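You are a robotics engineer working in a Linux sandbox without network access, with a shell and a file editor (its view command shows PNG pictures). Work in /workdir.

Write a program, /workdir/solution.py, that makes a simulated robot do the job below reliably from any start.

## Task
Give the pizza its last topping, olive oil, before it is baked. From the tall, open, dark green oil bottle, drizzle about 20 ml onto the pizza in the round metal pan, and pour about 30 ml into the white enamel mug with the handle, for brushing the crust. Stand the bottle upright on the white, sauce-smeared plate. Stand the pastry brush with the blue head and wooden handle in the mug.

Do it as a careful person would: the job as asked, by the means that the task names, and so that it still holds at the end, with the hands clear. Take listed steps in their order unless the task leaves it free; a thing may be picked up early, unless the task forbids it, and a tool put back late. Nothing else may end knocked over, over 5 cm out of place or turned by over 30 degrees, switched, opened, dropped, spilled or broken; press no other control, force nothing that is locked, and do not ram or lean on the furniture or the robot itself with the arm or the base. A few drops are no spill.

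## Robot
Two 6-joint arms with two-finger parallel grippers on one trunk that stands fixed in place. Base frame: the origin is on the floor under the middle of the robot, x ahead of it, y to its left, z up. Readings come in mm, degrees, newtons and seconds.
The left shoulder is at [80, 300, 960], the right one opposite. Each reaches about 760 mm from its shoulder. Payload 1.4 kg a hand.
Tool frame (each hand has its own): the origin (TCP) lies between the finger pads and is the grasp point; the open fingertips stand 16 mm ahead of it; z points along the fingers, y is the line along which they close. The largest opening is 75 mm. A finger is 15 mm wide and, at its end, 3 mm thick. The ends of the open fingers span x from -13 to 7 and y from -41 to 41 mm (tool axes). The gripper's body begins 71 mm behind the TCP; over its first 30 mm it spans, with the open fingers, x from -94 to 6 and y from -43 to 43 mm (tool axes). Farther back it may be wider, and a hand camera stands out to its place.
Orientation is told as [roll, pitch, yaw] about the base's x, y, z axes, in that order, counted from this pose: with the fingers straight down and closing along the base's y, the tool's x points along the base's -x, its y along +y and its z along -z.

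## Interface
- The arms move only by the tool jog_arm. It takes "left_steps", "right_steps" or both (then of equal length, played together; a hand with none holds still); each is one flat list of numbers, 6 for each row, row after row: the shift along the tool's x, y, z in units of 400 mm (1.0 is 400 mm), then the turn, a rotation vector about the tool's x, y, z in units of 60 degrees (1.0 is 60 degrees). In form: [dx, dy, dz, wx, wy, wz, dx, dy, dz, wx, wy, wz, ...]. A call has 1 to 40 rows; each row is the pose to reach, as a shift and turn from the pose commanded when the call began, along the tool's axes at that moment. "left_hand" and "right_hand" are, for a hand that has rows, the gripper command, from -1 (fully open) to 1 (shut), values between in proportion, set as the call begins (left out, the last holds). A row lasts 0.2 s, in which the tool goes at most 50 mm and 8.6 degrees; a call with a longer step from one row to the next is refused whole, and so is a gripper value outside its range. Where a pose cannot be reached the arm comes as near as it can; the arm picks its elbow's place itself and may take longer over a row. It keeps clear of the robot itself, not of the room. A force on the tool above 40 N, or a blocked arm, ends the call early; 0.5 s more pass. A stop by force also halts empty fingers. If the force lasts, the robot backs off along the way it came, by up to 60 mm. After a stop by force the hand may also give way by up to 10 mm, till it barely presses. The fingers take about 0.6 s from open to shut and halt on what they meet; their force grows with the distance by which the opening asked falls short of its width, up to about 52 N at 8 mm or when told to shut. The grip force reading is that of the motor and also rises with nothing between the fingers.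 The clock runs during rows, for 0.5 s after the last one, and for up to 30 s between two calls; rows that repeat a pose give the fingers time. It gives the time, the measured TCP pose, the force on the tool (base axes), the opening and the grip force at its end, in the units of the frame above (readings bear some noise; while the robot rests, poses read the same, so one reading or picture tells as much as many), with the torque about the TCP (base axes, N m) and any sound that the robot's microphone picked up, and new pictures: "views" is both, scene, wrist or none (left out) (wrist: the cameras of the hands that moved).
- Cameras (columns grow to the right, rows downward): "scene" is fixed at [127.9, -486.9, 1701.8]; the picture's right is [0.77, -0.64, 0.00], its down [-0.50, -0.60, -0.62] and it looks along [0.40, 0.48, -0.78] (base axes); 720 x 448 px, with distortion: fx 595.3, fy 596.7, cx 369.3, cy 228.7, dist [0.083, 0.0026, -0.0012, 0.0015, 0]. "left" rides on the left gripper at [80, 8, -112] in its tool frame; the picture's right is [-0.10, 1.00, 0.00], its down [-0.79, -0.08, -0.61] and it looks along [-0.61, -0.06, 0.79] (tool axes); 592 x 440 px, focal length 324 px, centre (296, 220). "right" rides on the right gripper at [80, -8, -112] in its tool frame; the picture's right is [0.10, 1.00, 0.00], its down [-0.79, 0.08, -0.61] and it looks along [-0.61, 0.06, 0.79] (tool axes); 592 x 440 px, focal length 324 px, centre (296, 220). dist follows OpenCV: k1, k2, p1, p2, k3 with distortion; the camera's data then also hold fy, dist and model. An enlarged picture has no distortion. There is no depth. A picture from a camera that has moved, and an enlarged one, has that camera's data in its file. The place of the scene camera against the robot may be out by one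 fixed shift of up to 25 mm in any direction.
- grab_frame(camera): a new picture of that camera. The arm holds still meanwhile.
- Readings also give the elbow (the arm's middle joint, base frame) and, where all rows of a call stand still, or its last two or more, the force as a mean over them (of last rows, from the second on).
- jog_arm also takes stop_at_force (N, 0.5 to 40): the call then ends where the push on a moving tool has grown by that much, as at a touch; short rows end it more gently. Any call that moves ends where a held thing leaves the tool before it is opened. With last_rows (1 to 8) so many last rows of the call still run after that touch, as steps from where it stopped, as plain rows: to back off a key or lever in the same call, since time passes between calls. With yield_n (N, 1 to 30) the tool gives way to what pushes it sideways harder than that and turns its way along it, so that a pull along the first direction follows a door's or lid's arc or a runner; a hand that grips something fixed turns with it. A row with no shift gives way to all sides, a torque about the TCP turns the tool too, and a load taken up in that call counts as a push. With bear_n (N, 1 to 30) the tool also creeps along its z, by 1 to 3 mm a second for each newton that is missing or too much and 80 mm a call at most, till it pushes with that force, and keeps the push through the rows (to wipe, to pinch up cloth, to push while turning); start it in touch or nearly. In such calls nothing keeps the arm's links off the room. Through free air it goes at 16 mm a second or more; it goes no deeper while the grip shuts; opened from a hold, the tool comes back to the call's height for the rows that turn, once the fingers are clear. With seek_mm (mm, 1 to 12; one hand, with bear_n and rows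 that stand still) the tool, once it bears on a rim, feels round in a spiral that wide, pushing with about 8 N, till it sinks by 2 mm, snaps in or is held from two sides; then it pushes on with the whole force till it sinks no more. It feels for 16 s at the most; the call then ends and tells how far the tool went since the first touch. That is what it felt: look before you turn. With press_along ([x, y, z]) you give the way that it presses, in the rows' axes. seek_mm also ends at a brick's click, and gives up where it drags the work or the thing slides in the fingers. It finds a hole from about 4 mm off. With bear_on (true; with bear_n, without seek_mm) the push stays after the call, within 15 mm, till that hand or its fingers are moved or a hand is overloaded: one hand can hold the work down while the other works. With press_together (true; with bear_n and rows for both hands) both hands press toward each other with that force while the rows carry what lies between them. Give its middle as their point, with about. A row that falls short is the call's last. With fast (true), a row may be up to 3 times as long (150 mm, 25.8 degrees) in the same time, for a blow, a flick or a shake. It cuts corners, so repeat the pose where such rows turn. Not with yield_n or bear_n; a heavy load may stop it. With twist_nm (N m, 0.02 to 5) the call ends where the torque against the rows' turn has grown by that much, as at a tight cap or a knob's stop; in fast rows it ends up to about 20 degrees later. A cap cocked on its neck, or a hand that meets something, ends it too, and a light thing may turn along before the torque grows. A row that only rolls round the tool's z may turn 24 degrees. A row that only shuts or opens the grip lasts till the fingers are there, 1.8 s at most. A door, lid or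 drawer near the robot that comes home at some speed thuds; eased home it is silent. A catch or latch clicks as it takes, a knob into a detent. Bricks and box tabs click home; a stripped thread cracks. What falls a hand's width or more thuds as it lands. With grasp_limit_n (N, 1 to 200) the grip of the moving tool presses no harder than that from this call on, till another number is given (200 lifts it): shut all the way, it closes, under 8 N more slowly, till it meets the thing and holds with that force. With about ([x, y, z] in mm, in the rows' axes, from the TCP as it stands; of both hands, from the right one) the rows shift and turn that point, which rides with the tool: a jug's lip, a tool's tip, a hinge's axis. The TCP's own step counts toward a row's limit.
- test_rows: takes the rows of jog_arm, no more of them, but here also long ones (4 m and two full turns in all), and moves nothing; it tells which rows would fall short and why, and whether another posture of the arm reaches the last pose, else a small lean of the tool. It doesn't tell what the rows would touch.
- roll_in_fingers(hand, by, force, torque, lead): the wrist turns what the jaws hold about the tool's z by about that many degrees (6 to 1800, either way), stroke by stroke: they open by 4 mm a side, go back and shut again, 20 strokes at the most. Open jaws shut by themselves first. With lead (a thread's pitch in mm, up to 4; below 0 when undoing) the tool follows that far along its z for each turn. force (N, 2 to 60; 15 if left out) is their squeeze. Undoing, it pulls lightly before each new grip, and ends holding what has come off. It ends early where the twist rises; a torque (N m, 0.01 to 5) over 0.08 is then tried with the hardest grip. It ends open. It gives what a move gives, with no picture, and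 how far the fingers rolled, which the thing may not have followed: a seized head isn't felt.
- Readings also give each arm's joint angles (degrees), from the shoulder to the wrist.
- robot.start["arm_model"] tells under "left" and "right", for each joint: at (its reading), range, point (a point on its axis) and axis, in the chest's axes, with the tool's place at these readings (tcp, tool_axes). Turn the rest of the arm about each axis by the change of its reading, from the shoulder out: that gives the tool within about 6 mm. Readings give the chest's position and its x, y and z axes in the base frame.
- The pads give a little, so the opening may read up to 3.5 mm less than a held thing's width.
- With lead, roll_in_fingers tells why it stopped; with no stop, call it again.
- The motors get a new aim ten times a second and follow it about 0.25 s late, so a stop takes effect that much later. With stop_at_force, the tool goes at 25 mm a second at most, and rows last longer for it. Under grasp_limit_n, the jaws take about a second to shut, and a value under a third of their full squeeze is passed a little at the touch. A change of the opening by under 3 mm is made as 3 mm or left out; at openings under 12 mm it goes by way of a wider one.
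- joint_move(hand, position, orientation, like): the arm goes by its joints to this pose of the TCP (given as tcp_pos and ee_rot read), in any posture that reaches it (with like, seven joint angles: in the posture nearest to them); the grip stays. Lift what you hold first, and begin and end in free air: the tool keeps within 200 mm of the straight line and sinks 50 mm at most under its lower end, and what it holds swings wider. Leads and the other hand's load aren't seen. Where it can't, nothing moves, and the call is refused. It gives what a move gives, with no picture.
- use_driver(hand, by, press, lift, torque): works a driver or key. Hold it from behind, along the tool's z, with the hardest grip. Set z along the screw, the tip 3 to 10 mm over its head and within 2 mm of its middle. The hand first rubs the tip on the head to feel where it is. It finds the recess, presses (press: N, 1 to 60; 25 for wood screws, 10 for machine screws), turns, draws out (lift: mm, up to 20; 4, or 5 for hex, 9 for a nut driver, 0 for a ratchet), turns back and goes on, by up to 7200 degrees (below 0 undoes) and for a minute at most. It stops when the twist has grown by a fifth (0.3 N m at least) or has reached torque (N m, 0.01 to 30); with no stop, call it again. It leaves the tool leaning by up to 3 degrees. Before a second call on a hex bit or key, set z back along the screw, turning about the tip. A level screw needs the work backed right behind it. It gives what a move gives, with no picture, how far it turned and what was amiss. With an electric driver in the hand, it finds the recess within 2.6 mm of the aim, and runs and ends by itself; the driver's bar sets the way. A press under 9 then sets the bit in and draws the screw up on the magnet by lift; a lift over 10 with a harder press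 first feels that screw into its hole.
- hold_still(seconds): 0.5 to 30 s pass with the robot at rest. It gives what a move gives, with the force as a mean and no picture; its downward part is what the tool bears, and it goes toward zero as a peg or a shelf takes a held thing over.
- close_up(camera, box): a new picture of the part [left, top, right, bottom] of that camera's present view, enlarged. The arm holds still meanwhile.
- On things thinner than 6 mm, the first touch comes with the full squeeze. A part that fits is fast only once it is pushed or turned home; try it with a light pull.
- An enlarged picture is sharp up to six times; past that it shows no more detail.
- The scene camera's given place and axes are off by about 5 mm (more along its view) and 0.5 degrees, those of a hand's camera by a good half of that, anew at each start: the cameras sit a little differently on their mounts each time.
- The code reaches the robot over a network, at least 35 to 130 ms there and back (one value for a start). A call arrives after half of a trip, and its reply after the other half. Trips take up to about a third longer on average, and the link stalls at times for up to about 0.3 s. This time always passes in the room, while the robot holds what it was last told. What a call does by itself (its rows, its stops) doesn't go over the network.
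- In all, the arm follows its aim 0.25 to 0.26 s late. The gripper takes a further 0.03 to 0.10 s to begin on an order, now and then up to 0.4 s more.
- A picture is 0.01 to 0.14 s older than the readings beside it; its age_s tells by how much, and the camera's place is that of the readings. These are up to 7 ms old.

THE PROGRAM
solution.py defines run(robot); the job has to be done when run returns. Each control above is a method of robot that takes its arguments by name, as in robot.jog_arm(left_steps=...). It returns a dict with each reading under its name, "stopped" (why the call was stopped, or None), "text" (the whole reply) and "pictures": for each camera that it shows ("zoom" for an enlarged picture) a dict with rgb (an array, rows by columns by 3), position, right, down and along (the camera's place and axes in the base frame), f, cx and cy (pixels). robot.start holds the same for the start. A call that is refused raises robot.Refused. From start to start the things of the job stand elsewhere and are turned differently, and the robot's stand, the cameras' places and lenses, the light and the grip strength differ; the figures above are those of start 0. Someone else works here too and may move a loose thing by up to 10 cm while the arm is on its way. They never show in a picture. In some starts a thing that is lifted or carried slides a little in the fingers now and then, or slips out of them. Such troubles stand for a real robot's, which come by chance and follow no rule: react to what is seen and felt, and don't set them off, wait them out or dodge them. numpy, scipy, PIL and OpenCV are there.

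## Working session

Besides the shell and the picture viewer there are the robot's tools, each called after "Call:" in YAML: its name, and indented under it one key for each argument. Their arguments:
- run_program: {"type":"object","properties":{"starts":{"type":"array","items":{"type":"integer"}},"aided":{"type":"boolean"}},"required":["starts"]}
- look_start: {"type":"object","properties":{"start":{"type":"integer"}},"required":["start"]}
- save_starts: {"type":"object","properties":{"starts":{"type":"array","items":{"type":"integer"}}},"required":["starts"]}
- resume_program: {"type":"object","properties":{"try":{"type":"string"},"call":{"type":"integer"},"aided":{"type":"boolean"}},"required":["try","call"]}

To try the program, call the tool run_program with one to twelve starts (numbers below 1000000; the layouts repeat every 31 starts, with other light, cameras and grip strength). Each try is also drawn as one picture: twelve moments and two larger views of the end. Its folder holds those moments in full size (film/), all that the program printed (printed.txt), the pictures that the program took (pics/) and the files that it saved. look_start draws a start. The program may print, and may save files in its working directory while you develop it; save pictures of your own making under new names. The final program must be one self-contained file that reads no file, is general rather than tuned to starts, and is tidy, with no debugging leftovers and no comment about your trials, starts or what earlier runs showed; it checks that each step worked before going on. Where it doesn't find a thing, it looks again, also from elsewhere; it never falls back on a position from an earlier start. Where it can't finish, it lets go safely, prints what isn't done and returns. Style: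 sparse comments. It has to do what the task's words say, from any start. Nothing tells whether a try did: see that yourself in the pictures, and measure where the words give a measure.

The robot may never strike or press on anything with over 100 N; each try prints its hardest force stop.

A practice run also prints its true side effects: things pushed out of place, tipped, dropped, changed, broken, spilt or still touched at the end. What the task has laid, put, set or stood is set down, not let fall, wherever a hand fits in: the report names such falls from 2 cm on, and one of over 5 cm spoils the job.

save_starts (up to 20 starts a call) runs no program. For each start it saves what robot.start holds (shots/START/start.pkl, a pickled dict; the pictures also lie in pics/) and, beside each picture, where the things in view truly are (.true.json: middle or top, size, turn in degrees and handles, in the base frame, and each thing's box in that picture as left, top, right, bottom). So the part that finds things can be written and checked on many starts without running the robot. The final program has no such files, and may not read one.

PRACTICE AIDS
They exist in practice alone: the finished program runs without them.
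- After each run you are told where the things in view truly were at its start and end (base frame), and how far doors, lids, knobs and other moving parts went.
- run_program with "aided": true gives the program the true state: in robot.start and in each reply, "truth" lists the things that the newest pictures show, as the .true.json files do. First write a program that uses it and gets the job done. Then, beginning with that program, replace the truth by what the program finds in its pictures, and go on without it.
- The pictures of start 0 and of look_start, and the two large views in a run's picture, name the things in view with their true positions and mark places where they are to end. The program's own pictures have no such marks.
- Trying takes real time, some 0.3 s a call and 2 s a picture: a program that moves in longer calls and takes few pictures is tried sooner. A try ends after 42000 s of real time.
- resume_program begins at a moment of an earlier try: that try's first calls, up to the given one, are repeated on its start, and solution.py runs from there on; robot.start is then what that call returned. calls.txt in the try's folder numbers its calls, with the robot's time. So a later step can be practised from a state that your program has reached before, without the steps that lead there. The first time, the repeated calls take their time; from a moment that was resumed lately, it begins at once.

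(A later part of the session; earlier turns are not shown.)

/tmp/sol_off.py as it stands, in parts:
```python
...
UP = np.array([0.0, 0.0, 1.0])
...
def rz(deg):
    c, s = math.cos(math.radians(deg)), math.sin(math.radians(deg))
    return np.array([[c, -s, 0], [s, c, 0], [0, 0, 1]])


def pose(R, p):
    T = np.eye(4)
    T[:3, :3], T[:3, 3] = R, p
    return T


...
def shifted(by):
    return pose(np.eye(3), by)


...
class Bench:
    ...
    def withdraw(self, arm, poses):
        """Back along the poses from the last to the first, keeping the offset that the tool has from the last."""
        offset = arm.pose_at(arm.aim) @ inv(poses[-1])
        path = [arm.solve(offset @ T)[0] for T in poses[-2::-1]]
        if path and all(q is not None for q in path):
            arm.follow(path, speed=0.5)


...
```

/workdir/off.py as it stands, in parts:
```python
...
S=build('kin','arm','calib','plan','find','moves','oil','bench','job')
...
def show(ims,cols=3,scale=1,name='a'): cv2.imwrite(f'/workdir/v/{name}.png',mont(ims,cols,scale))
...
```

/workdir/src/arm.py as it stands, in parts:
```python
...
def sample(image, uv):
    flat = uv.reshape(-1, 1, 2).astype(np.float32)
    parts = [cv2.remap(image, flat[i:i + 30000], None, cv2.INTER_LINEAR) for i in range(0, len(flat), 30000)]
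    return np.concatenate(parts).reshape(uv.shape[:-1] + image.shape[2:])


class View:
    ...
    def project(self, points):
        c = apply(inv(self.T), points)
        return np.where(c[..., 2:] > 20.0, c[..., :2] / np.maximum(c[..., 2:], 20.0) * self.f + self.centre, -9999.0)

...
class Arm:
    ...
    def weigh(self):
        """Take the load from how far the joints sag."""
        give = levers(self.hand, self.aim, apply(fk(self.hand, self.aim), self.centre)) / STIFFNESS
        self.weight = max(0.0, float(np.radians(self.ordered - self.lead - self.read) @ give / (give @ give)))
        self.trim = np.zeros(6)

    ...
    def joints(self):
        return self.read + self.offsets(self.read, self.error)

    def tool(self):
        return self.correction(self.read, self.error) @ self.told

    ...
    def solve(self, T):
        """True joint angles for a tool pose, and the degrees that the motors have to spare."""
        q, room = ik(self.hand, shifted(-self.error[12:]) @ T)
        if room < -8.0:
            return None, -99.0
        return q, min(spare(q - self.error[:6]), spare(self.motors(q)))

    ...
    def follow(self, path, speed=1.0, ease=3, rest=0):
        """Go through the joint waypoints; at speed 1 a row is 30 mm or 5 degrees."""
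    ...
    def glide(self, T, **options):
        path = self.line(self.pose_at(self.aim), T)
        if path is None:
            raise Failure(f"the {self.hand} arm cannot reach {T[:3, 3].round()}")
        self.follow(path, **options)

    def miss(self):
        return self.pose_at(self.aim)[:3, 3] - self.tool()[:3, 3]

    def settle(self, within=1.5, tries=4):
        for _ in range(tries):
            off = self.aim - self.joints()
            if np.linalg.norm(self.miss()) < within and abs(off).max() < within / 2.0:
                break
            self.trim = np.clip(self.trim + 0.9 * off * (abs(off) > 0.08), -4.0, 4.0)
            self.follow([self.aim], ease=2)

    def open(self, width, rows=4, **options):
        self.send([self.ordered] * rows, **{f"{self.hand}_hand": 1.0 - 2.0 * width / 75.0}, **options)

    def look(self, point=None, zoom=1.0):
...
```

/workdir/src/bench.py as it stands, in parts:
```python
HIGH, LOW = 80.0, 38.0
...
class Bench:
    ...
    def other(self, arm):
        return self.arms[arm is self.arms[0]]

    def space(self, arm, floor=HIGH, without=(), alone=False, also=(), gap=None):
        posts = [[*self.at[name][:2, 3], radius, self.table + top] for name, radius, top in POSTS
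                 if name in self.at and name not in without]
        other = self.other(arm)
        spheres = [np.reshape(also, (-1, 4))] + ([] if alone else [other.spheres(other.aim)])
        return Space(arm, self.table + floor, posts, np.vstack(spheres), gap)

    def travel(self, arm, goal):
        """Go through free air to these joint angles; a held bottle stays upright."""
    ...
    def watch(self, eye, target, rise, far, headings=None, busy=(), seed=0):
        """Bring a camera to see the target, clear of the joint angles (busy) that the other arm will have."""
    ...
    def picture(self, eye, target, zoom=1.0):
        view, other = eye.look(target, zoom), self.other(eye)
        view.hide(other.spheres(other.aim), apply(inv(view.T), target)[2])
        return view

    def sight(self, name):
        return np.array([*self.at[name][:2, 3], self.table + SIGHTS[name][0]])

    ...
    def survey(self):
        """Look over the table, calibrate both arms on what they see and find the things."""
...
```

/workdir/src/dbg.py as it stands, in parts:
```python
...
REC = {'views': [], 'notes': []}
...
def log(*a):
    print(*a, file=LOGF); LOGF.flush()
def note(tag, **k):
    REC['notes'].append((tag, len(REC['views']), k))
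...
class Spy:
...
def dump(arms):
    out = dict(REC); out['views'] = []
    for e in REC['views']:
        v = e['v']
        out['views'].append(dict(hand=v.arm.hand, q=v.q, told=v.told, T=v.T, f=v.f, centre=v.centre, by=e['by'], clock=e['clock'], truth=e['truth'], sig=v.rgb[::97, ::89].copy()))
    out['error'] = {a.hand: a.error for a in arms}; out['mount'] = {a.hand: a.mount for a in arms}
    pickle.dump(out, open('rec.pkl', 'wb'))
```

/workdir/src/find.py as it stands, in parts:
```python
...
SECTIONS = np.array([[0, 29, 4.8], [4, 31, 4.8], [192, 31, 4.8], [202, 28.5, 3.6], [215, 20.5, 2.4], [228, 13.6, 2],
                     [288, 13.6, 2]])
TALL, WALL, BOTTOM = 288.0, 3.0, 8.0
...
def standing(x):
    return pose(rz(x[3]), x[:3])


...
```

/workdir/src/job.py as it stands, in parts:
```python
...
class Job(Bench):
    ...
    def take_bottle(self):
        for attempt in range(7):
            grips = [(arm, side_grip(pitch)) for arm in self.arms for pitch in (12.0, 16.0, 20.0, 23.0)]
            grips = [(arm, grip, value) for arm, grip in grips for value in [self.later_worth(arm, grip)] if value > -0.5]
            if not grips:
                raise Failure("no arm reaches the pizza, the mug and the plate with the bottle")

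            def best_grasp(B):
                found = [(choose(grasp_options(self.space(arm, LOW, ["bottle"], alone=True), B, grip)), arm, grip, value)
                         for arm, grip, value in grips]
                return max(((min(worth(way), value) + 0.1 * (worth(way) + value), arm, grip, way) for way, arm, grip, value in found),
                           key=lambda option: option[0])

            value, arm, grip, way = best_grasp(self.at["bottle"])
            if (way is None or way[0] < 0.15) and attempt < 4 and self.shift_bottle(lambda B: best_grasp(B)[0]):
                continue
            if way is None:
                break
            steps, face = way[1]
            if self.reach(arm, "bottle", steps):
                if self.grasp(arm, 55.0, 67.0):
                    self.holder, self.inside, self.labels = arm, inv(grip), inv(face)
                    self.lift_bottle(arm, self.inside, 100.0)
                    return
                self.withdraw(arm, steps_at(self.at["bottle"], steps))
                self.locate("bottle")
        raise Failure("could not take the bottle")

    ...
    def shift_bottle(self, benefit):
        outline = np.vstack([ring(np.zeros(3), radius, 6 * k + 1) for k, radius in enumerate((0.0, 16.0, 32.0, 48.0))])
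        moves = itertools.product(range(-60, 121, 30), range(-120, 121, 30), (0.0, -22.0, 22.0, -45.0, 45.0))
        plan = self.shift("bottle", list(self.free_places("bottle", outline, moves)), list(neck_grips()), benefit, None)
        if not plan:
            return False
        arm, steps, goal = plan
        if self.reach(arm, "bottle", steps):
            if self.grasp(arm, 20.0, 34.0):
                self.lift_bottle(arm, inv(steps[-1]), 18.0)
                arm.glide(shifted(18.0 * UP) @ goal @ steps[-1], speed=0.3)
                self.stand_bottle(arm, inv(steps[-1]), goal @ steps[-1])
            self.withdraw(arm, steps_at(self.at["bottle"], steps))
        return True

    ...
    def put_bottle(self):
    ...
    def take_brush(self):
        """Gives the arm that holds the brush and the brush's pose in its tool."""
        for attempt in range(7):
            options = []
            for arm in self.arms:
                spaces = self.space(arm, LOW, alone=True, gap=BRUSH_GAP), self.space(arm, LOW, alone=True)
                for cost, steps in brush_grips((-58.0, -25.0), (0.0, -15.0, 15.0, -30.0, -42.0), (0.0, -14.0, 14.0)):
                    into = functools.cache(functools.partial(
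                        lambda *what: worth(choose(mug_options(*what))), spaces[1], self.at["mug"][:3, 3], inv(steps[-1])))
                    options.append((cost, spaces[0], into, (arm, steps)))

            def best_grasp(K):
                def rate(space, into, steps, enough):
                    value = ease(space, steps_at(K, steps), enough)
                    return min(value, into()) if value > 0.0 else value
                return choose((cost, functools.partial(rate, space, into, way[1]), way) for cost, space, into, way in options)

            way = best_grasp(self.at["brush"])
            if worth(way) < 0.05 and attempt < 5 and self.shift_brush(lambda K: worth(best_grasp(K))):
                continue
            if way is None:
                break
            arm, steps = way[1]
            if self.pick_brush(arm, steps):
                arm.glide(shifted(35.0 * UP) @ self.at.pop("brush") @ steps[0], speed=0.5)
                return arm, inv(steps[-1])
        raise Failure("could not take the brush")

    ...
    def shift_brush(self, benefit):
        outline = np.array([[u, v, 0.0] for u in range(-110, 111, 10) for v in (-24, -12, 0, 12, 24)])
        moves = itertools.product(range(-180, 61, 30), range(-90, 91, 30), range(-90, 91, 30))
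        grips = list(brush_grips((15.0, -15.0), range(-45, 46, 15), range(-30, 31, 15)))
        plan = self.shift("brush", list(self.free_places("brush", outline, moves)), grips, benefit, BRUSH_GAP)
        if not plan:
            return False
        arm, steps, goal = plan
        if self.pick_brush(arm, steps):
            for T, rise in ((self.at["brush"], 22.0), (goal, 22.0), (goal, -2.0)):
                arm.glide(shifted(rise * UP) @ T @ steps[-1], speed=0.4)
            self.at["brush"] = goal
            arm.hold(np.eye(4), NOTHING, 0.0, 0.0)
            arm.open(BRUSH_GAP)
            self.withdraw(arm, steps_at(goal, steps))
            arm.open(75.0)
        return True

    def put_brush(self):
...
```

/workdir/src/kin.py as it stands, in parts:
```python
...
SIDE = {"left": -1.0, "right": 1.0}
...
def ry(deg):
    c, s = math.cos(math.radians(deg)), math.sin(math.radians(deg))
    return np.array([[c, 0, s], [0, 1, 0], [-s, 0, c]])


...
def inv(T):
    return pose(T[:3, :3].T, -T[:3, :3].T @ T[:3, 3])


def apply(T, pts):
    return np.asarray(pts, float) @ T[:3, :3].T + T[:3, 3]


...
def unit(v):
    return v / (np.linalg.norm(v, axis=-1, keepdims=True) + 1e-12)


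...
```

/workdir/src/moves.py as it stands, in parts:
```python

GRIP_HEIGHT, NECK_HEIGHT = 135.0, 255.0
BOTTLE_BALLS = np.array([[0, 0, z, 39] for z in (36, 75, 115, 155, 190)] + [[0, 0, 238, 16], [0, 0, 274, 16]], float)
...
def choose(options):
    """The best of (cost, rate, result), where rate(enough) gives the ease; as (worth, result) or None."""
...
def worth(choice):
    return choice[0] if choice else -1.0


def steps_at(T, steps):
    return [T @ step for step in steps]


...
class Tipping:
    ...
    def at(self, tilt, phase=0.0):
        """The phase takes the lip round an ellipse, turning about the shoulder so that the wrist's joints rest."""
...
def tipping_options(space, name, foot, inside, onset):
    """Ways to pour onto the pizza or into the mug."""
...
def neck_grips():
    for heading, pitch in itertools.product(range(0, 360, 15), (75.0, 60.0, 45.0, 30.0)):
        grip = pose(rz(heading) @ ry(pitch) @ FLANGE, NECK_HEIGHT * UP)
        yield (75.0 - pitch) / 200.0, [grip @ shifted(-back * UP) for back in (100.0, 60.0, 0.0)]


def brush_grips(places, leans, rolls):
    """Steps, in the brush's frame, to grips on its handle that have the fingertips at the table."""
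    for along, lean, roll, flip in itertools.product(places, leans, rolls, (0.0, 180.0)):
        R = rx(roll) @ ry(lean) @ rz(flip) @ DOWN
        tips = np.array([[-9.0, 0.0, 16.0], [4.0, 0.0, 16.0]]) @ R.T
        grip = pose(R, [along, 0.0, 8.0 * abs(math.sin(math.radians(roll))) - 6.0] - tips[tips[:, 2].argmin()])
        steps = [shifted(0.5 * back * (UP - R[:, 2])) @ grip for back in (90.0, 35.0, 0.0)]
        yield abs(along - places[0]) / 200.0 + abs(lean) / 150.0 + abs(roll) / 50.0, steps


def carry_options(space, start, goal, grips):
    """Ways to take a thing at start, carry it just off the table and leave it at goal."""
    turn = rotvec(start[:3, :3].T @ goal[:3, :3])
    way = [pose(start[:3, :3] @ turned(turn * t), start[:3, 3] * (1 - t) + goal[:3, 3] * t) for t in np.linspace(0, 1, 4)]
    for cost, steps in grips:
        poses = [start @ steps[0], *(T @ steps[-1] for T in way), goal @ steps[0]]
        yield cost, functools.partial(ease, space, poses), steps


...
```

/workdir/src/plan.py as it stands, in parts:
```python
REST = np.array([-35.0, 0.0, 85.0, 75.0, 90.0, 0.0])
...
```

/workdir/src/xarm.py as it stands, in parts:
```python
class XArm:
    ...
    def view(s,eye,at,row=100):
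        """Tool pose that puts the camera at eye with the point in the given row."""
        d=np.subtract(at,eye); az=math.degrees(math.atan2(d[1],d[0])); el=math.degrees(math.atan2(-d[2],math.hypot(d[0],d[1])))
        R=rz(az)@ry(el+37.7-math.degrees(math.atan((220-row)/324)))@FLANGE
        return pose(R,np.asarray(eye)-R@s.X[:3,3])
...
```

```bash
cd /workdir; python - <<'E'
s=open('src/moves.py').read()
s=s.replace('(75.0, 60.0, 45.0, 30.0)):\n        grip = pose(rz(heading)','(70.0, 55.0, 40.0, 25.0, 10.0)):\n        grip = pose(rz(heading)').replace('yield (75.0 - pitch) / 200.0,','yield (70.0 - pitch) / 400.0,')
s=s.replace('''        poses = [start @ steps[0], *(T @ steps[-1] for T in way), goal @ steps[0]]''','''        poses = [start @ steps[0], *(shifted(rise * UP) @ T @ steps[-1] for T in way for rise in (0.0, CARRY)), goal @ steps[0]]''')
s=s.replace('GRIP_HEIGHT, NECK_HEIGHT = 135.0, 255.0','GRIP_HEIGHT, NECK_HEIGHT, CARRY = 135.0, 255.0, 20.0')
s=s.replace('for back in (90.0, 35.0, 0.0)]','for back in (100.0, 40.0, 0.0)]')
open('src/moves.py','w').write(s)
j=open('src/job.py').read()
j=j.replace('18.0)\n','CARRY)\n').replace('shifted(18.0 * UP)','shifted(CARRY * UP)').replace('22.0), (goal, 22.0)','CARRY), (goal, CARRY)')
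j=j.replace('''                arm.glide(shifted(35.0 * UP) @ self.at.pop("brush") @ steps[0], speed=0.5)
''','''                self.withdraw(arm, steps_at(self.at.pop("brush"), steps))
''')
j=j.replace('self.shift_bottle(lambda B: best_grasp(B)[0])','self.shift_bottle(lambda B: best_grasp(B)[0] - max(0.0, value))')
j=j.replace('self.shift_brush(lambda K: worth(best_grasp(K)))','self.shift_brush(lambda K: worth(best_grasp(K)) - max(0.0, worth(way)))')
open('src/job.py','w').write(j)
E
timeout 550 python t27.py 0 10 16 20 26 29; timeout 400 python t27.py 1
```

```text
10 | ok | r@[  0. 135.] p23 | l@[-34.  10.] p90 | sim 105 cpu 7
16 | ok | r@[  0. 135.] p23 | l@[20. 10.] p60 | shift_brush:True [-90.   0.] 60 t3 | l@[-49.  11.] p76 | sim 126 cpu 8
20 | ok | l@[  0. 255.] p25 | shift_bottle:True [-0.  0.] 22 t17 | r@[  0. 135.] p23 | l@[-67.  10.] p90 | sim 140 cpu 24
26 | ok | l@[  0. 135.] p23 | l@[15. 12.] p57 | shift_brush:True [-30.   0.] 0 t5 | l@[-49.  10.] p90 | sim 123 cpu 11
29 | ok | l@[  0. 255.] p25 | shift_bottle:True [-0.  0.] 22 t13 | r@[  0. 135.] p23 | l@[-67.  10.] p90 | sim 141 cpu 20
K [ 54. -18.] 0 | ok | r@[  0. 135.] p23 | l@[-16.  11.] p76 | sim 99 cpu 4
B [ 62. -21.] 1 | ok | r@[  0. 135.] p23 | l@[15. 12.] p69 | shift_brush:True [0. 0.] 60 t5 | l@[-58.  12.] p70 | sim 129 cpu 10
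plate [ 33. -62.] 2 | ok | r@[  0. 135.] p12 | l@[-67.  10.] p90 | sim 115 cpu 3
K [-49. -16.] 3 | ok | r@[  0. 135.] p23 | l@[-58.  10.] p75 | sim 106 cpu 4
plate [-65. -16.] 4 | ok | r@[  0. 135.] p23 | l@[15. 10.] p75 | shift_brush:True [-60.   0.] 30 t3 | l@[-49.  10.] p90 | sim 123 cpu 7
mug [ 16. -63.] 5 | ok | r@[  0. 135.] p23 | l@[15. 10.] p75 | shift_brush:True [-60. -30.] 30 t3 | l@[-67.  10.] p90 | sim 138 cpu 6
B [47. 52.] 6 | ok | r@[  0. 135.] p23 | l@[15. 10.] p75 | shift_brush:True [-60. -30.] 90 t4 | l@[-67.  10.] p90 | sim 139 cpu 10
K [18. 60.] 7 | ok | r@[  0. 135.] p23 | l@[20. 10.] p60 | shift_brush:True [-90.   0.] 30 t5 | l@[-49.  11.] p76 | sim 116 cpu 9
B [-14.  73.] 8 | ok | r@[  0. 135.] p12 | l@[-16.  11.] p76 | sim 103 cpu 4
mug [-12. -76.] 9 | ok | r@[  0. 135.] p23 | l@[15. 10.] p75 | shift_brush:True [0. 0.] 60 t2 | l@[-67.  10.] p90 | sim 134 cpu 7
plate [-56.  -6.] 10 | ok | r@[  0. 135.] p23 | l@[-34.  10.] p90 | sim 102 cpu 8
K [-63. -62.] 11 | ok | r@[  0. 135.] p23 | l@[-16.  10.] p90 | sim 103 cpu 4
K [ 45. -26.] 12 | ok | r@[  0. 135.] p23 | l@[-49.  10.] p90 | sim 115 cpu 3
B [-72. -13.] 13 | ok | r@[  0. 135.] p16 | l@[15. 10.] p75 | shift_brush:True [0. 0.] 60 t1 | l@[-49.  10.] p90 | sim 137 cpu 4
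K [-58. -72.] 14 | ok | r@[  0. 135.] p23 | l@[-67.  10.] p90 | sim 101 cpu 3
B [-53. -35.] 15 | ok | l@[  0. 255.] p25 | shift_bottle:True [-0.  0.] 22 t19 | r@[  0. 135.] p23 | l@[-67.  10.] p90 | sim 133 cpu 26
K [-75.  -5.] 16 | ok | r@[  0. 135.] p23 | l@[15. 10.] p75 | shift_brush:True [-60.   0.] 90 t4 | l@[-67.  10.] p90 | sim 140 cpu 9
plate [  1. -57.] 17 | ok | r@[  0. 135.] p20 | l@[15. 12.] p69 | shift_brush:True [-30.   0.] 60 t4 | l@[-58.  12.] p70 | sim 133 cpu 9
B [-36. -82.] 18 | ok | r@[  0. 135.] p23 | l@[-67.  10.] p90 | sim 106 cpu 6
mug [32. 84.] 19 | ok | r@[  0. 135.] p23 | l@[15. 10.] p75 | shift_brush:True [-60.   0.] 90 t4 | l@[-67.  10.] p90 | sim 133 cpu 8
K [81. 45.] 20 | ok | l@[  0. 255.] p25 | shift_bottle:True [-0.  0.] 22 t18 | r@[  0. 135.] p23 | l@[-67.  10.] p90 | sim 140 cpu 25
K [ 60. -72.] 21 | ok | r@[  0. 135.] p23 | l@[-67.  10.] p90 | sim 110 cpu 6
K [-8. 50.] 22 | ok | r@[  0. 135.] p23 | l@[-67.  10.] p90 | sim 104 cpu 4
K [-52. -68.] 23 | ok | r@[  0. 135.] p16 | l@[-49.  10.] p90 | sim 102 cpu 3
K [-12.  60.] 24 | ok | l@[  0. 135.] p23 | l@[-67.  10.] p90 | sim 104 cpu 8
plate [-58. -69.] 25 | ok | r@[  0. 135.] p23 | l@[15. 10.] p75 | shift_brush:True [-30.   0.] 60 t3 | l@[-67.  10.] p90 | sim 146 cpu 11
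plate [43. 60.] 26 | ok | l@[  0. 135.] p23 | l@[15. 12.] p57 | shift_brush:True [-30.   0.] 0 t6 | l@[-49.  10.] p90 | sim 124 cpu 15
plate [ 56. -44.] 27 | ok | r@[  0. 135.] p12 | l@[-58.  12.] p70 | sim 103 cpu 4
B [ 80. -44.] 28 | ok | r@[  0. 135.] p23 | l@[15. 10.] p75 | shift_brush:True [0. 0.] 60 t2 | l@[-67.  10.] p90 | sim 135 cpu 8
B [ 62. -55.] 29 | ok | l@[  0. 255.] p10 | shift_bottle:True [ 0. -0.] 22 t14 | r@[  0. 135.] p23 | l@[-67.  10.] p90 | sim 145 cpu 22
K [  7. -60.] 30 | ok | r@[  0. 135.] p23 | l@[-67.  10.] p90 | sim 112 cpu 9
```

```bash
cd /workdir; cat > src/oil.py <<'E'


CELLS = np.array([[x, y, z] for z in np.arange(BOTTOM + 1.0, TALL, 2.0)
                  for half, power in [[np.interp(z, SECTIONS[:, 0], column) for column in SECTIONS.T[1:]]]
                  for x in np.arange(-29.0, 30.0, 2.0) for y in np.arange(-29.0, 30.0, 2.0)
                  if abs(x) ** power + abs(y) ** power < (half - WALL) ** power])
MOUTH = 10.0


def volume_under(up, height):
    """Millilitres in the bottle below a level plane; up is the vertical in the bottle's frame."""
    return 0.008 * np.clip((height - CELLS @ up) / 2.0 + 0.5, 0.0, 1.0).sum()


def onset_tilt(volume, spin):
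    """The tilt at which this much oil reaches the lip."""
    tilts = np.arange(100.0, 45.0, -1.0)
    ups = [(ry(tilt) @ rz(spin))[2] for tilt in tilts]
    return float(np.interp(volume, [volume_under(up, TALL * up[2] - MOUTH * math.hypot(*up[:2])) for up in ups], tilts))


def stream_patch(view, lip):
    across = unit(np.cross(UP, lip - view.T[:3, 3]))
    x, z = np.meshgrid(np.arange(-30.0, 30.0, 0.15), np.arange(15.0, 45.0, 0.5))
    return sample(view.rgb, view.project(lip + x[..., None] * across - z[..., None] * UP)).astype(np.float32)


def stream_width(view, lip):
    patch = stream_patch(view, lip)
    oily = np.log((np.minimum(patch[..., 0], patch[..., 1]) + 12.0) / (patch[..., 2] + 12.0)) > 0.8
    return 0.15 * float(np.median(oily.sum(1)))
E
cat > src/x5.py <<'E'


def traced(cls, name, show=lambda a, r: r):
    f = getattr(cls, name) if isinstance(cls, type) else globals()[name]
    def g(*a, **k):
        t = _time.time(); r = f(*a, **k); log(name, show(a, r), 'n%d t%.1f' % (len(REC['views']), _time.time() - t)); return r
    if isinstance(cls, type): setattr(cls, name, g)
    else: globals()[name] = g
pz = lambda T: None if T is None else np.r_[T[:3, 3], math.degrees(math.atan2(T[1, 0], T[0, 0]))]
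traced(None, 'fit_bottle', lambda a, r: (pz(r[0]), round(r[1], 2)))
traced(None, 'find_brush', lambda a, r: (pz(r[0]), round(r[1], 2)))
traced(None, 'fit_rim', lambda a, r: (a[0], r[0], round(r[1], 2)))
traced(Bench, 'recognise', lambda a, r: (a[1], pz(r)))
traced(Bench, 'watch', lambda a, r: (a[1].hand, r, a[1].aim))
traced(Arm, 'settle', lambda a, r: (a[0].hand, a[0].clock, a[0].tool()[:3, 3], a[0].miss(), a[0].aim - a[0].joints()))
traced(Arm, 'glide', lambda a, r: (a[0].hand, a[0].clock, a[0].tool()[:3, 3], a[0].miss()))
traced(Arm, 'open', lambda a, r: (a[0].hand, a[0].clock, a[0].gap, a[0].miss()))
traced(Arm, 'weigh', lambda a, r: a[0].weight)


class X(Job):
    def gauge(self):
        arm = self.holder; eye = self.other(arm); s = SIDE[arm.hand]
        B = standing([480.0, 0.0, self.table + 110.0, 65.0 * s]); q = arm.solve(B @ inv(self.inside))[0]
        target = apply(B, 150.0 * UP)
        self.watch(eye, target, (25.0, 3.0), (260.0, 25.0), ([110.0 * s], 6.0), [q])
        self.travel(arm, q); arm.settle(); eye.settle(); arm.weigh()
        note('gauge', B=arm.tool() @ self.inside @ self.labels, tool=arm.tool())
        eye.look(); eye.look(apply(B, 130.0 * UP), 2.0); eye.look(apply(B, 170.0 * UP), 3.5); eye.look(apply(B, 170.0 * UP), 3.5)

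    def pour(self, name, extra, hold):
        arm = self.holder; eye = self.other(arm)
        tip = choose(tipping_options(self.space(arm, LOW, alone=True), name, self.at[name][:3, 3], self.inside, 82.0))[1]
        q = lambda *stage: arm.solve(tip.at(*stage) @ inv(self.inside))[0]
        busy = [q(t) for t in (0.0, 30.0, 60.0)] + [q(85.0, p) for p in (1.57, 3.14, -1.57, 0.0)]
        self.watch(eye, tip.spot - 30.0 * UP, (20.0, 6.0), (320.0, 40.0), ([tip.heading], 45.0), busy)
        self.travel(arm, q(0.0))
        self.picture(eye, tip.spot)
        arm.follow([q(t) for t in np.arange(5.0, 71.0, 5.0)], speed=0.7); arm.settle()
        self.picture(eye, tip.spot)
        tilt, phase, seen = 70.0, 0.0, 0
        while tilt < 95.0 and seen < extra + hold:
            tilt += 1.0 if tilt < 74 else 0.4 if seen < extra else 0.0
            if seen and name == 'pan' and SWEEP: phase += 0.4
            arm.follow([q(tilt, phase)], speed=0.3, ease=2 if phase else 1)
            B = arm.tool() @ self.inside
            lip = apply(B, TALL * UP) - 12.0 * UP
            v = eye.look(lip - 15.0 * UP, 4.0); w = stream_width(v, lip)
            seen += bool(seen or w > 0.4)
            real = math.degrees(math.acos(B[2, 2]))
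            note('pour', name=name, B=B, lip=lip, tilt=tilt, real=real, w=w, clock=eye.clock, spin=tip.spin)
            log('pour', name, '%.2f cmd %.1f real %.2f w %.2f' % (eye.clock, tilt, real, w), lip)
            if seen == 3: eye.look()
        arm.follow([q(tilt - 7.0, phase)], ease=1); eye.look(lip - 15.0 * UP, 4.0); log('back', eye.clock)
        arm.follow([q(t, phase * t / 70.0 if 0 else phase) for t in np.arange(70.0, 59.0, -5.0)] + [q(t) for t in np.arange(60.0, -1.0, -5.0)], speed=0.7)


def run(robot):
    global SWEEP
    robot = Spy(robot); job = X(robot)
    SWEEP = robot.start['right_tcp_pos'][0] > 0
    try:
        job.survey(); log('table', job.table, {n: pz(T) for n, T in job.at.items()})
        job.take_bottle(); job.gauge()
        job.pour('pan', 2, 10); job.gauge()
        job.pour('mug', 3, 10); job.gauge()
        job.put_bottle()
        eye = job.arms[0]; job.watch(eye, job.sight('mug'), (55.0, 5.0), (250.0, 30.0)); eye.look(job.sight('mug') - 40 * UP, 2.0)
        job.put_brush()
        for a in job.arms: job.travel(a, REST)
    except Failure as e:
        print('FAIL', e)
    finally:
        dump(job.arms)
E
./mk.sh kin.py arm.py calib.py plan.py find.py moves.py oil.py bench.py job.py dbg.py x5.py; python - <<'E'
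from off import *
for L in (140,150,170,190,200):
    V=S.volume_under(S.UP,L); print(L,round(V),[round(S.onset_tilt(V,s),1) for s in (90,75,60)],round(S.onset_tilt(V-20,75)-S.onset_tilt(V,75),2))
E
```

```text
1562 ../solution.py
140 397 [84.3, 84.3, 84.5] 0.53
150 427 [83.4, 83.5, 83.7] 0.55
170 487 [81.7, 81.7, 81.8] 0.64
190 547 [79.0, 79.1, 79.1] 1.08
200 575 [76.9, 77.0, 77.0] 1.54
```

Call:
run_program:
  starts: [0,1,19]
  aided: true

```text
start 0: the program ran to its end; ended at 410 s after 360 calls; force stops 0; side effects: none; picture: runs/011_start0/film.png
truly, at the start (base frame, mm): olive oil bottle middle [521.0, -288.0, 884.0], turned -53.0 degrees; pizza pan middle [691.0, 57.0, 763.0], turned 90.0 degrees; enamel mug middle [405.0, -54.0, 780.0], turned -98.0 degrees; side plate middle [682.0, -250.0, 750.0], turned -179.0 degrees; pastry brush middle [547.0, 371.0, 746.0], turned -113.0 degrees; mug top [407.0, -39.0, 744.0], turned -98.0 degrees; large glass bowl middle [440.0, 580.0, 779.0], turned 90.0 degrees; garlic slice middle [546.0, 111.0, 755.0], turned 90.0 degrees; green pepper strip middle [596.0, 165.0, 761.0], turned 90.0 degrees; red pepper strip middle [587.0, 139.0, 756.0], turned 90.0 degrees; red pepper strip middle [557.0, 92.0, 756.0], turned 90.0 degrees; green pepper strip middle [580.0, 86.0, 759.0], turned 90.0 degrees; green pepper strip middle [553.0, 46.0, 757.0], turned 90.0 degrees
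truly, at the end (base frame, mm): olive oil bottle middle [691.0, -259.0, 890.0], turned -86.0 degrees; pizza pan middle [691.0, 57.0, 763.0], turned 90.0 degrees; enamel mug middle [405.0, -54.0, 780.0], turned -98.0 degrees; side plate middle [682.0, -250.0, 750.0], turned -179.0 degrees; pastry brush middle [547.0, 371.0, 746.0], turned -113.0 degrees; mug top [407.0, -39.0, 744.0], turned -98.0 degrees; red pepper strip middle [633.0, -70.0, 756.0], turned 90.0 degrees; red pepper strip middle [665.0, -64.0, 756.0], turned 90.0 degrees; red pepper strip middle [604.0, -36.0, 756.0], turned 90.0 degrees; onion sliver middle [660.0, -46.0, 757.0], turned 87.0 degrees; garlic slice middle [647.0, -43.0, 755.0], turned 90.0 degrees; onion sliver middle [633.0, -36.0, 758.0], turned 89.0 degrees; red pepper strip middle [641.0, -33.0, 757.0], turned 91.0 degrees; green pepper strip middle [705.0, -50.0, 759.0], turned 90.0 degrees; onion sliver middle [653.0, -27.0, 755.0], turned 90.0 degrees; rolling pin middle [750.0, -460.0, 761.0], turned 180.0 degrees
FAIL could not take the brush

start 1: the program ran to its end; ended at 525 s after 432 calls; force stops 0; side effects: none; picture: runs/011_start1/film.png
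truly, at the start (base frame, mm): olive oil bottle middle [457.0, -52.0, 884.0], turned 106.0 degrees; pizza pan middle [741.0, 107.0, 763.0], turned 90.0 degrees; enamel mug middle [470.0, 81.0, 780.0], turned -162.0 degrees; side plate middle [710.0, -215.0, 750.0], turned 98.0 degrees; pastry brush middle [607.0, 471.0, 746.0], turned 161.0 degrees; onion sliver middle [617.0, 1.0, 767.0], turned 90.0 degrees; garlic slice middle [596.0, 161.0, 755.0], turned 90.0 degrees; red pepper strip middle [607.0, 142.0, 756.0], turned 90.0 degrees; onion sliver middle [653.0, -6.0, 758.0], turned 89.0 degrees; green pepper strip middle [603.0, 96.0, 757.0], turned 90.0 degrees; red pepper strip middle [683.0, -20.0, 756.0], turned 90.0 degrees; red pepper strip middle [637.0, 189.0, 756.0], turned 90.0 degrees; red pepper strip middle [654.0, 14.0, 756.0], turned 90.0 degrees; green pepper strip middle [630.0, 136.0, 759.0], turned 90.0 degrees; green pepper strip middle [646.0, 215.0, 761.0], turned 90.0 degrees; rolling pin middle [800.0, -410.0, 761.0], turned 180.0 degrees
truly, at the end (base frame, mm): olive oil bottle middle [712.0, -215.0, 890.0], turned 100.0 degrees; pizza pan middle [741.0, 107.0, 763.0], turned 90.0 degrees; enamel mug middle [470.0, 81.0, 780.0], turned -162.0 degrees; side plate middle [710.0, -215.0, 750.0], turned 98.0 degrees; pastry brush middle [621.0, 498.0, 746.0], turned 153.0 degrees; mug top [484.0, 86.0, 744.0], turned -162.0 degrees; small glass bowl middle [710.0, 610.0, 764.0], turned 90.0 degrees; large glass bowl middle [490.0, 630.0, 779.0], turned 90.0 degrees; lid middle [690.0, 750.0, 750.0], turned 90.0 degrees; red pepper strip middle [733.0, 256.0, 757.0], turned 90.0 degrees; green pepper strip middle [646.0, 214.0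, 761.0], turned 90.0 degrees; red pepper strip middle [683.0, -20.0, 756.0], turned 90.0 degrees; onion sliver middle [620.0, 4.0, 762.0], turned 96.0 degrees; onion sliver middle [654.0, -6.0, 756.0], turned 87.0 degrees; red pepper strip middle [715.0, -14.0, 756.0], turned 90.0 degrees; red pepper strip middle [637.0, 189.0, 756.0], turned 89.0 degrees
FAIL the left arm cannot reach [616. 490. 763.]

start 19: the program ran to its end; ended at 392 s after 368 calls; force stops 0; side effects: none; picture: runs/011_start19/film.png
truly, at the start (base frame, mm): olive oil bottle middle [489.0, -184.0, 884.0], turned -11.0 degrees; pizza pan middle [691.0, 57.0, 763.0], turned 90.0 degrees; enamel mug middle [380.0, 61.0, 780.0], turned -119.0 degrees; side plate middle [663.0, -269.0, 750.0], turned 103.0 degrees; pastry brush middle [602.0, 355.0, 746.0], turned -165.0 degrees; mug top [387.0, 74.0, 744.0], turned -119.0 degrees; red pepper strip middle [557.0, 93.0, 756.0], turned 90.0 degrees; green pepper strip middle [553.0, 46.0, 757.0], turned 90.0 degrees; red pepper strip middle [587.0, 140.0, 756.0], turned 90.0 degrees; green pepper strip middle [580.0, 86.0, 759.0], turned 90.0 degrees; green pepper strip middle [596.0, 165.0, 761.0], turned 90.0 degrees; red pepper strip middle [592.0, 113.0, 756.0], turned 90.0 degrees; green pepper strip middle [596.0, 92.0, 756.0], turned 90.0 degrees; green pepper strip middle [566.0, 3.0, 757.0], turned 90.0 degrees; onion sliver middle [576.0, 18.0, 755.0], turned 90.0 degrees; red pepper strip middle [589.0, 44.0, 757.0], turned 90.0 degrees
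truly, at the end (base frame, mm): olive oil bottle middle [664.0, -268.0, 890.0], turned 5.0 degrees; pizza pan middle [691.0, 57.0, 763.0], turned 90.0 degrees; enamel mug middle [380.0, 61.0, 780.0], turned -119.0 degrees; side plate middle [663.0, -269.0, 750.0], turned 103.0 degrees; pastry brush middle [527.0, 384.0, 746.0], turned -136.0 degrees; mug top [387.0, 74.0, 744.0], turned -119.0 degrees; onion sliver middle [568.0, -48.0, 765.0], turned 91.0 degrees; red pepper strip middle [633.0, -70.0, 756.0], turned 90.0 degrees; red pepper strip middle [665.0, -64.0, 756.0], turned 90.0 degrees; red pepper strip middle [604.0, -36.0, 756.0], turned 90.0 degrees; onion sliver middle [660.0, -46.0, 757.0], turned 87.0 degrees; onion sliver middle [633.0, -35.0, 757.0], turned 88.0 degrees; red pepper strip middle [641.0, -32.0, 757.0], turned 92.0 degrees; rolling pin middle [750.0, -460.0, 761.0], turned -180.0 degrees; green pepper strip middle [705.0, -50.0, 759.0], turned 90.0 degrees; green pepper strip middle [566.0, 3.0, 757.0], turned 90.0 degrees
FAIL could not take the brush
```

```bash
cd /workdir; ls runs/011_start0; grep -v '^pour\|^fit_rim' runs/011_start0/log.txt | cut -c1-170 | sed 's/array//g;s/np.float64//g;s/  */ /g' | head -120
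```

```text
calls.txt
film
film.png
log.txt
pics
printed.txt
rec.pkl
solution.py
recognise ('pan', ([698.7, 49.8, 741.1, 0. ])) n18 t2.7
recognise ('plate', ([ 688.1, -257.9, 741. , 0. ])) n18 t2.8
recognise ('mug', ([414.8, -44.7, 741.2, 0. ])) n18 t3.1
fit_bottle (([ 526.7, -294. , 742.4, -53.7]), (0.47)) n18 t9.9
fit_bottle (([ 526.9, -294.3, 741.9, 35.8]), (0.41)) n18 t8.5
recognise ('bottle', ([ 526.7, -294. , 742.4, -53.7])) n18 t19.5
find_brush (([ 555.5, 361.4, 747.1, -113. ]), (0.56)) n18 t3.3
recognise ('brush', ([ 555.5, 361.4, 747.1, -113. ])) n18 t3.3
table 741.1066920955128 {'pan': ([698.7, 49.8, 741.1, 0. ]), 'plate': ([ 688.1, -257.9, 741. , 0. ]), 'mug': ([414.8, -44.7, 741.2, 0. ]), 'bottle
watch ('left', True, ([ 34.7, 20. , 77.5, 41.5, 61.5, -26.1])) n18 t4.6
fit_bottle (([ 524.3, -295.4, 740.9, -54.5]), (0.39)) n20 t0.6
recognise ('bottle', ([ 524.3, -295.4, 740.9, -54.5])) n20 t0.6
glide ('right', 113.5, ([ 472.9, -331.2, 879.8]), ([ 0.9, -0.2, 1.1])) n20 t2.6
settle ('right', 113.5, ([ 472.9, -331.2, 879.8]), ([ 0.9, -0.2, 1.1]), ([ 0.1, -0.1, -0.2, 0.2, 0.1, 0. ])) n20 t0.0
fit_bottle (([ 524.1, -294.7, 741.1, -54.5]), (0.42)) n22 t0.6
recognise ('bottle', ([ 524.1, -294.7, 741.1, -54.5])) n22 t0.6
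glide ('right', 116.0, ([ 500.4, -313.1, 875.6]), ([-0.7, 0.9, 0.5])) n22 t1.7
settle ('right', 116.0, ([ 500.4, -313.1, 875.6]), ([-0.7, 0.9, 0.5]), ([ 0.1, -0.1, 0.4, -0.6, -0.1, 0.3])) n22 t0.0
fit_bottle (([ 524.1, -294.9, 741.1, -54.5]), (0.41)) n24 t0.5
recognise ('bottle', ([ 524.1, -294.9, 741.1, -54.5])) n24 t0.5
glide ('right', 118.5, ([ 523.4, -294.9, 875.3]), ([0.7, 0. , 0.8])) n24 t1.7
settle ('right', 118.5, ([ 523.4, -294.9, 875.3]), ([0.7, 0. , 0.8]), ([-0. , 0.1, -0.1, -0.3, -0.1, 0.3])) n24 t0.0
open ('right', 120.6, 61.5, ([-0.4, 0.2, -0.7])) n24 t2.8
glide ('right', 125.0, ([ 525.2, -295.4, 979.4]), ([-0.9, 0.1, -2.3])) n24 t7.5
weigh 9.333749893125935 n24 t0.0
watch ('left', True, ([ 19.5, 13.9, 70.2, 58.3, 59.5, -37.5])) n24 t3.6
settle ('right', 135.1, ([480.1, -0.2, 985.2]), ([-0.1, 0.2, 0.9]), ([ 0.1, -0.1, 0.1, -0.1, 0.2, 0. ])) n24 t5.0
settle ('left', 127.3, ([ 444.1, 93.8, 1096.5]), ([0.4, 1.3, 0.6]), ([-0.2, -0.2, 0.3, -0.3, -0.1, -0.2])) n24 t0.0
weigh 8.233405091862164 n24 t0.0
watch ('left', True, ([ 5.8, 31.4, 79.5, 28.2, 55.5, -36.6])) n28 t3.8
settle ('right', 148.8, ([ 705.5, -119.7, 887.7]), ([0.3, 0.6, 0. ]), ([-0. , 0.1, -0.1, -0.2, -0.1, -0.2])) n29 t1.6
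back 138.5
watch ('left', True, ([ 19.5, 13.9, 70.2, 58.3, 59.5, -37.5])) n79 t5.4
settle ('right', 222.8, ([479.2, -0. , 985.8]), ([0.8, 0. , 0.4]), ([-0.1, 0.1, 0. , -0.3, -0.2, 0.1])) n79 t6.3
settle ('left', 214.8, ([ 444.2, 95.1, 1098.4]), ([ 0.2, -0. , -1.3]), ([-0.1, 0.1, 0.3, -0.3, -0.2, 0.3])) n79 t0.0
weigh 6.882057239243129 n79 t0.0
watch ('left', True, ([ 38.4, -20.7, 138.8, 10.6, 84.7, -7.7])) n83 t4.8
settle ('right', 241.2, ([ 502.4, -167.7, 886.1]), ([0.9, 0. , 1.6]), ([-0.1, -0.1, -0.2, 0.3, -0.1, 0. ])) n84 t6.4
back 226.8
watch ('left', True, ([ 19.5, 13.9, 70.2, 58.3, 59.5, -37.5])) n143 t19.1
settle ('right', 318.3, ([479.5, -0.1, 982.4]), ([0.5, 0.1, 3.7]), ([ 0. , -0.2, -0.3, 0.1, -0.1, 0. ])) n143 t6.1
settle ('left', 309.8, ([ 444.3, 95.2, 1096.4]), ([ 0.2, -0.1, 0.7]), ([-0. , -0. , -0.1, -0.1, -0.1, 0.1])) n143 t0.0
weigh 4.996702282182737 n143 t0.0
watch ('left', True, ([ 17.3, 62.3, 42.3, 18.9, 40.5, -99.9])) n147 t10.8
recognise ('plate', ([ 690.8, -265. , 741.7, 0. ])) n148 t0.2
glide ('right', 337.1, ([ 689.9, -265. , 899.7]), ([ 0.9, 0. , -5.1])) n148 t2.5
settle ('right', 341.3, ([ 692.3, -265.6, 895.6]), ([-1.5, 0.5, -0.9]), ([ 0.1, -0.1, 0.2, 0.3, 0. , -0.1])) n148 t5.7
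glide ('right', 342.5, ([ 691. , -265.1, 893.8]), ([-0.2, 0.1, -5.1])) n148 t2.2
glide ('right', 343.6, ([ 691.1, -265.6, 893.6]), ([-0.3, 0.6, -8.9])) n148 t1.6
glide ('right', 345.6, ([ 692.2, -265. , 896. ]), ([-1.4, 0. , -2.3])) n148 t3.2
settle ('right', 347.7, ([ 692. , -265.8, 895.6]), ([-1.2, 0.8, -2. ]), ([ 0.1, 0. , 0.2, 0.1, 0. , -0.1])) n148 t4.1
open ('right', 349.6, 74.5, ([2.6, 0.9, 4.5])) n148 t2.2
watch ('left', True, ([ 46.5, 29.1, 80.2, 53.9, 104. , 94.7])) n148 t8.3
find_brush (([ 565.2, 368.3, 747.1, -112.5]), (0.11)) n150 t0.3
recognise ('brush', None) n150 t0.3
watch ('left', True, ([-11.9, 23.2, 71.2, 70.2, 82.6, 39.9])) n150 t2.4
find_brush (([ 558.3, 359.9, 747.1, -113. ]), (0.83)) n151 t0.8
recognise ('brush', ([ 558.3, 359.9, 747.1, -113. ])) n151 t0.8
find_brush (([ 573. , 386.2, 747.1, -112.8]), (0.11)) n152 t0.3
recognise ('brush', None) n152 t0.3
watch ('left', True, ([-11.6, 23.8, 70.3, 70.4, 82.7, 40.1])) n152 t2.3
find_brush (([ 558.1, 360. , 747.1, -113. ]), (0.84)) n153 t0.4
recognise ('brush', ([ 558.1, 360. , 747.1, -113. ])) n153 t0.4
find_brush (([ 573.8, 388.7, 747.1, -112.8]), (0.11)) n154 t0.3
recognise ('brush', None) n154 t0.3
watch ('left', True, ([-11.6, 23.7, 70.4, 70.4, 82.7, 40.1])) n154 t2.2
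find_brush (([ 558.1, 360. , 747.1, -113. ]), (0.83)) n155 t0.4
recognise ('brush', ([ 558.1, 360. , 747.1, -113. ])) n155 t0.4
find_brush (([ 565.7, 369.3, 747.1, -112.8]), (0.11)) n156 t0.3
recognise ('brush', None) n156 t0.3
watch ('left', True, ([-11.6, 23.7, 70.4, 70.4, 82.7, 40.1])) n156 t2.4
find_brush (([ 557.9, 360.1, 747.1, -113. ]), (0.84)) n157 t0.4
recognise ('brush', ([ 557.9, 360.1, 747.1, -113. ])) n157 t0.4
find_brush (([ 568.3, 376.4, 747.1, -112.8]), (0.11)) n158 t0.4
recognise ('brush', None) n158 t0.4
watch ('left', True, ([-11.7, 23.7, 70.5, 70.3, 82.7, 40.1])) n158 t2.4
find_brush (([ 558.1, 360. , 747.1, -113. ]), (0.84)) n159 t0.5
recognise ('brush', ([ 558.1, 360. , 747.1, -113. ])) n159 t0.5
find_brush (([ 567.8, 375.8, 747.1, -113. ]), (0.11)) n160 t0.3
recognise ('brush', None) n160 t0.3
watch ('left', True, ([-11.6, 23.7, 70.4, 70.4, 82.7, 40.1])) n160 t2.4
find_brush (([ 558. , 360.5, 747.1, -113. ]), (0.83)) n161 t0.4
recognise ('brush', ([ 558. , 360.5, 747.1, -113. ])) n161 t0.4
find_brush (([ 569.1, 378.1, 747.1, -112.8]), (0.11)) n162 t0.3
recognise ('brush', None) n162 t0.3
watch ('left', True, ([-11.7, 23.7, 70.4, 70.4, 82.7, 40.1])) n162 t2.3
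find_brush (([ 558.1, 360. , 747.1, -113. ]), (0.84)) n163 t0.6
recognise ('brush', ([ 558.1, 360. , 747.1, -113. ])) n163 t0.6
```

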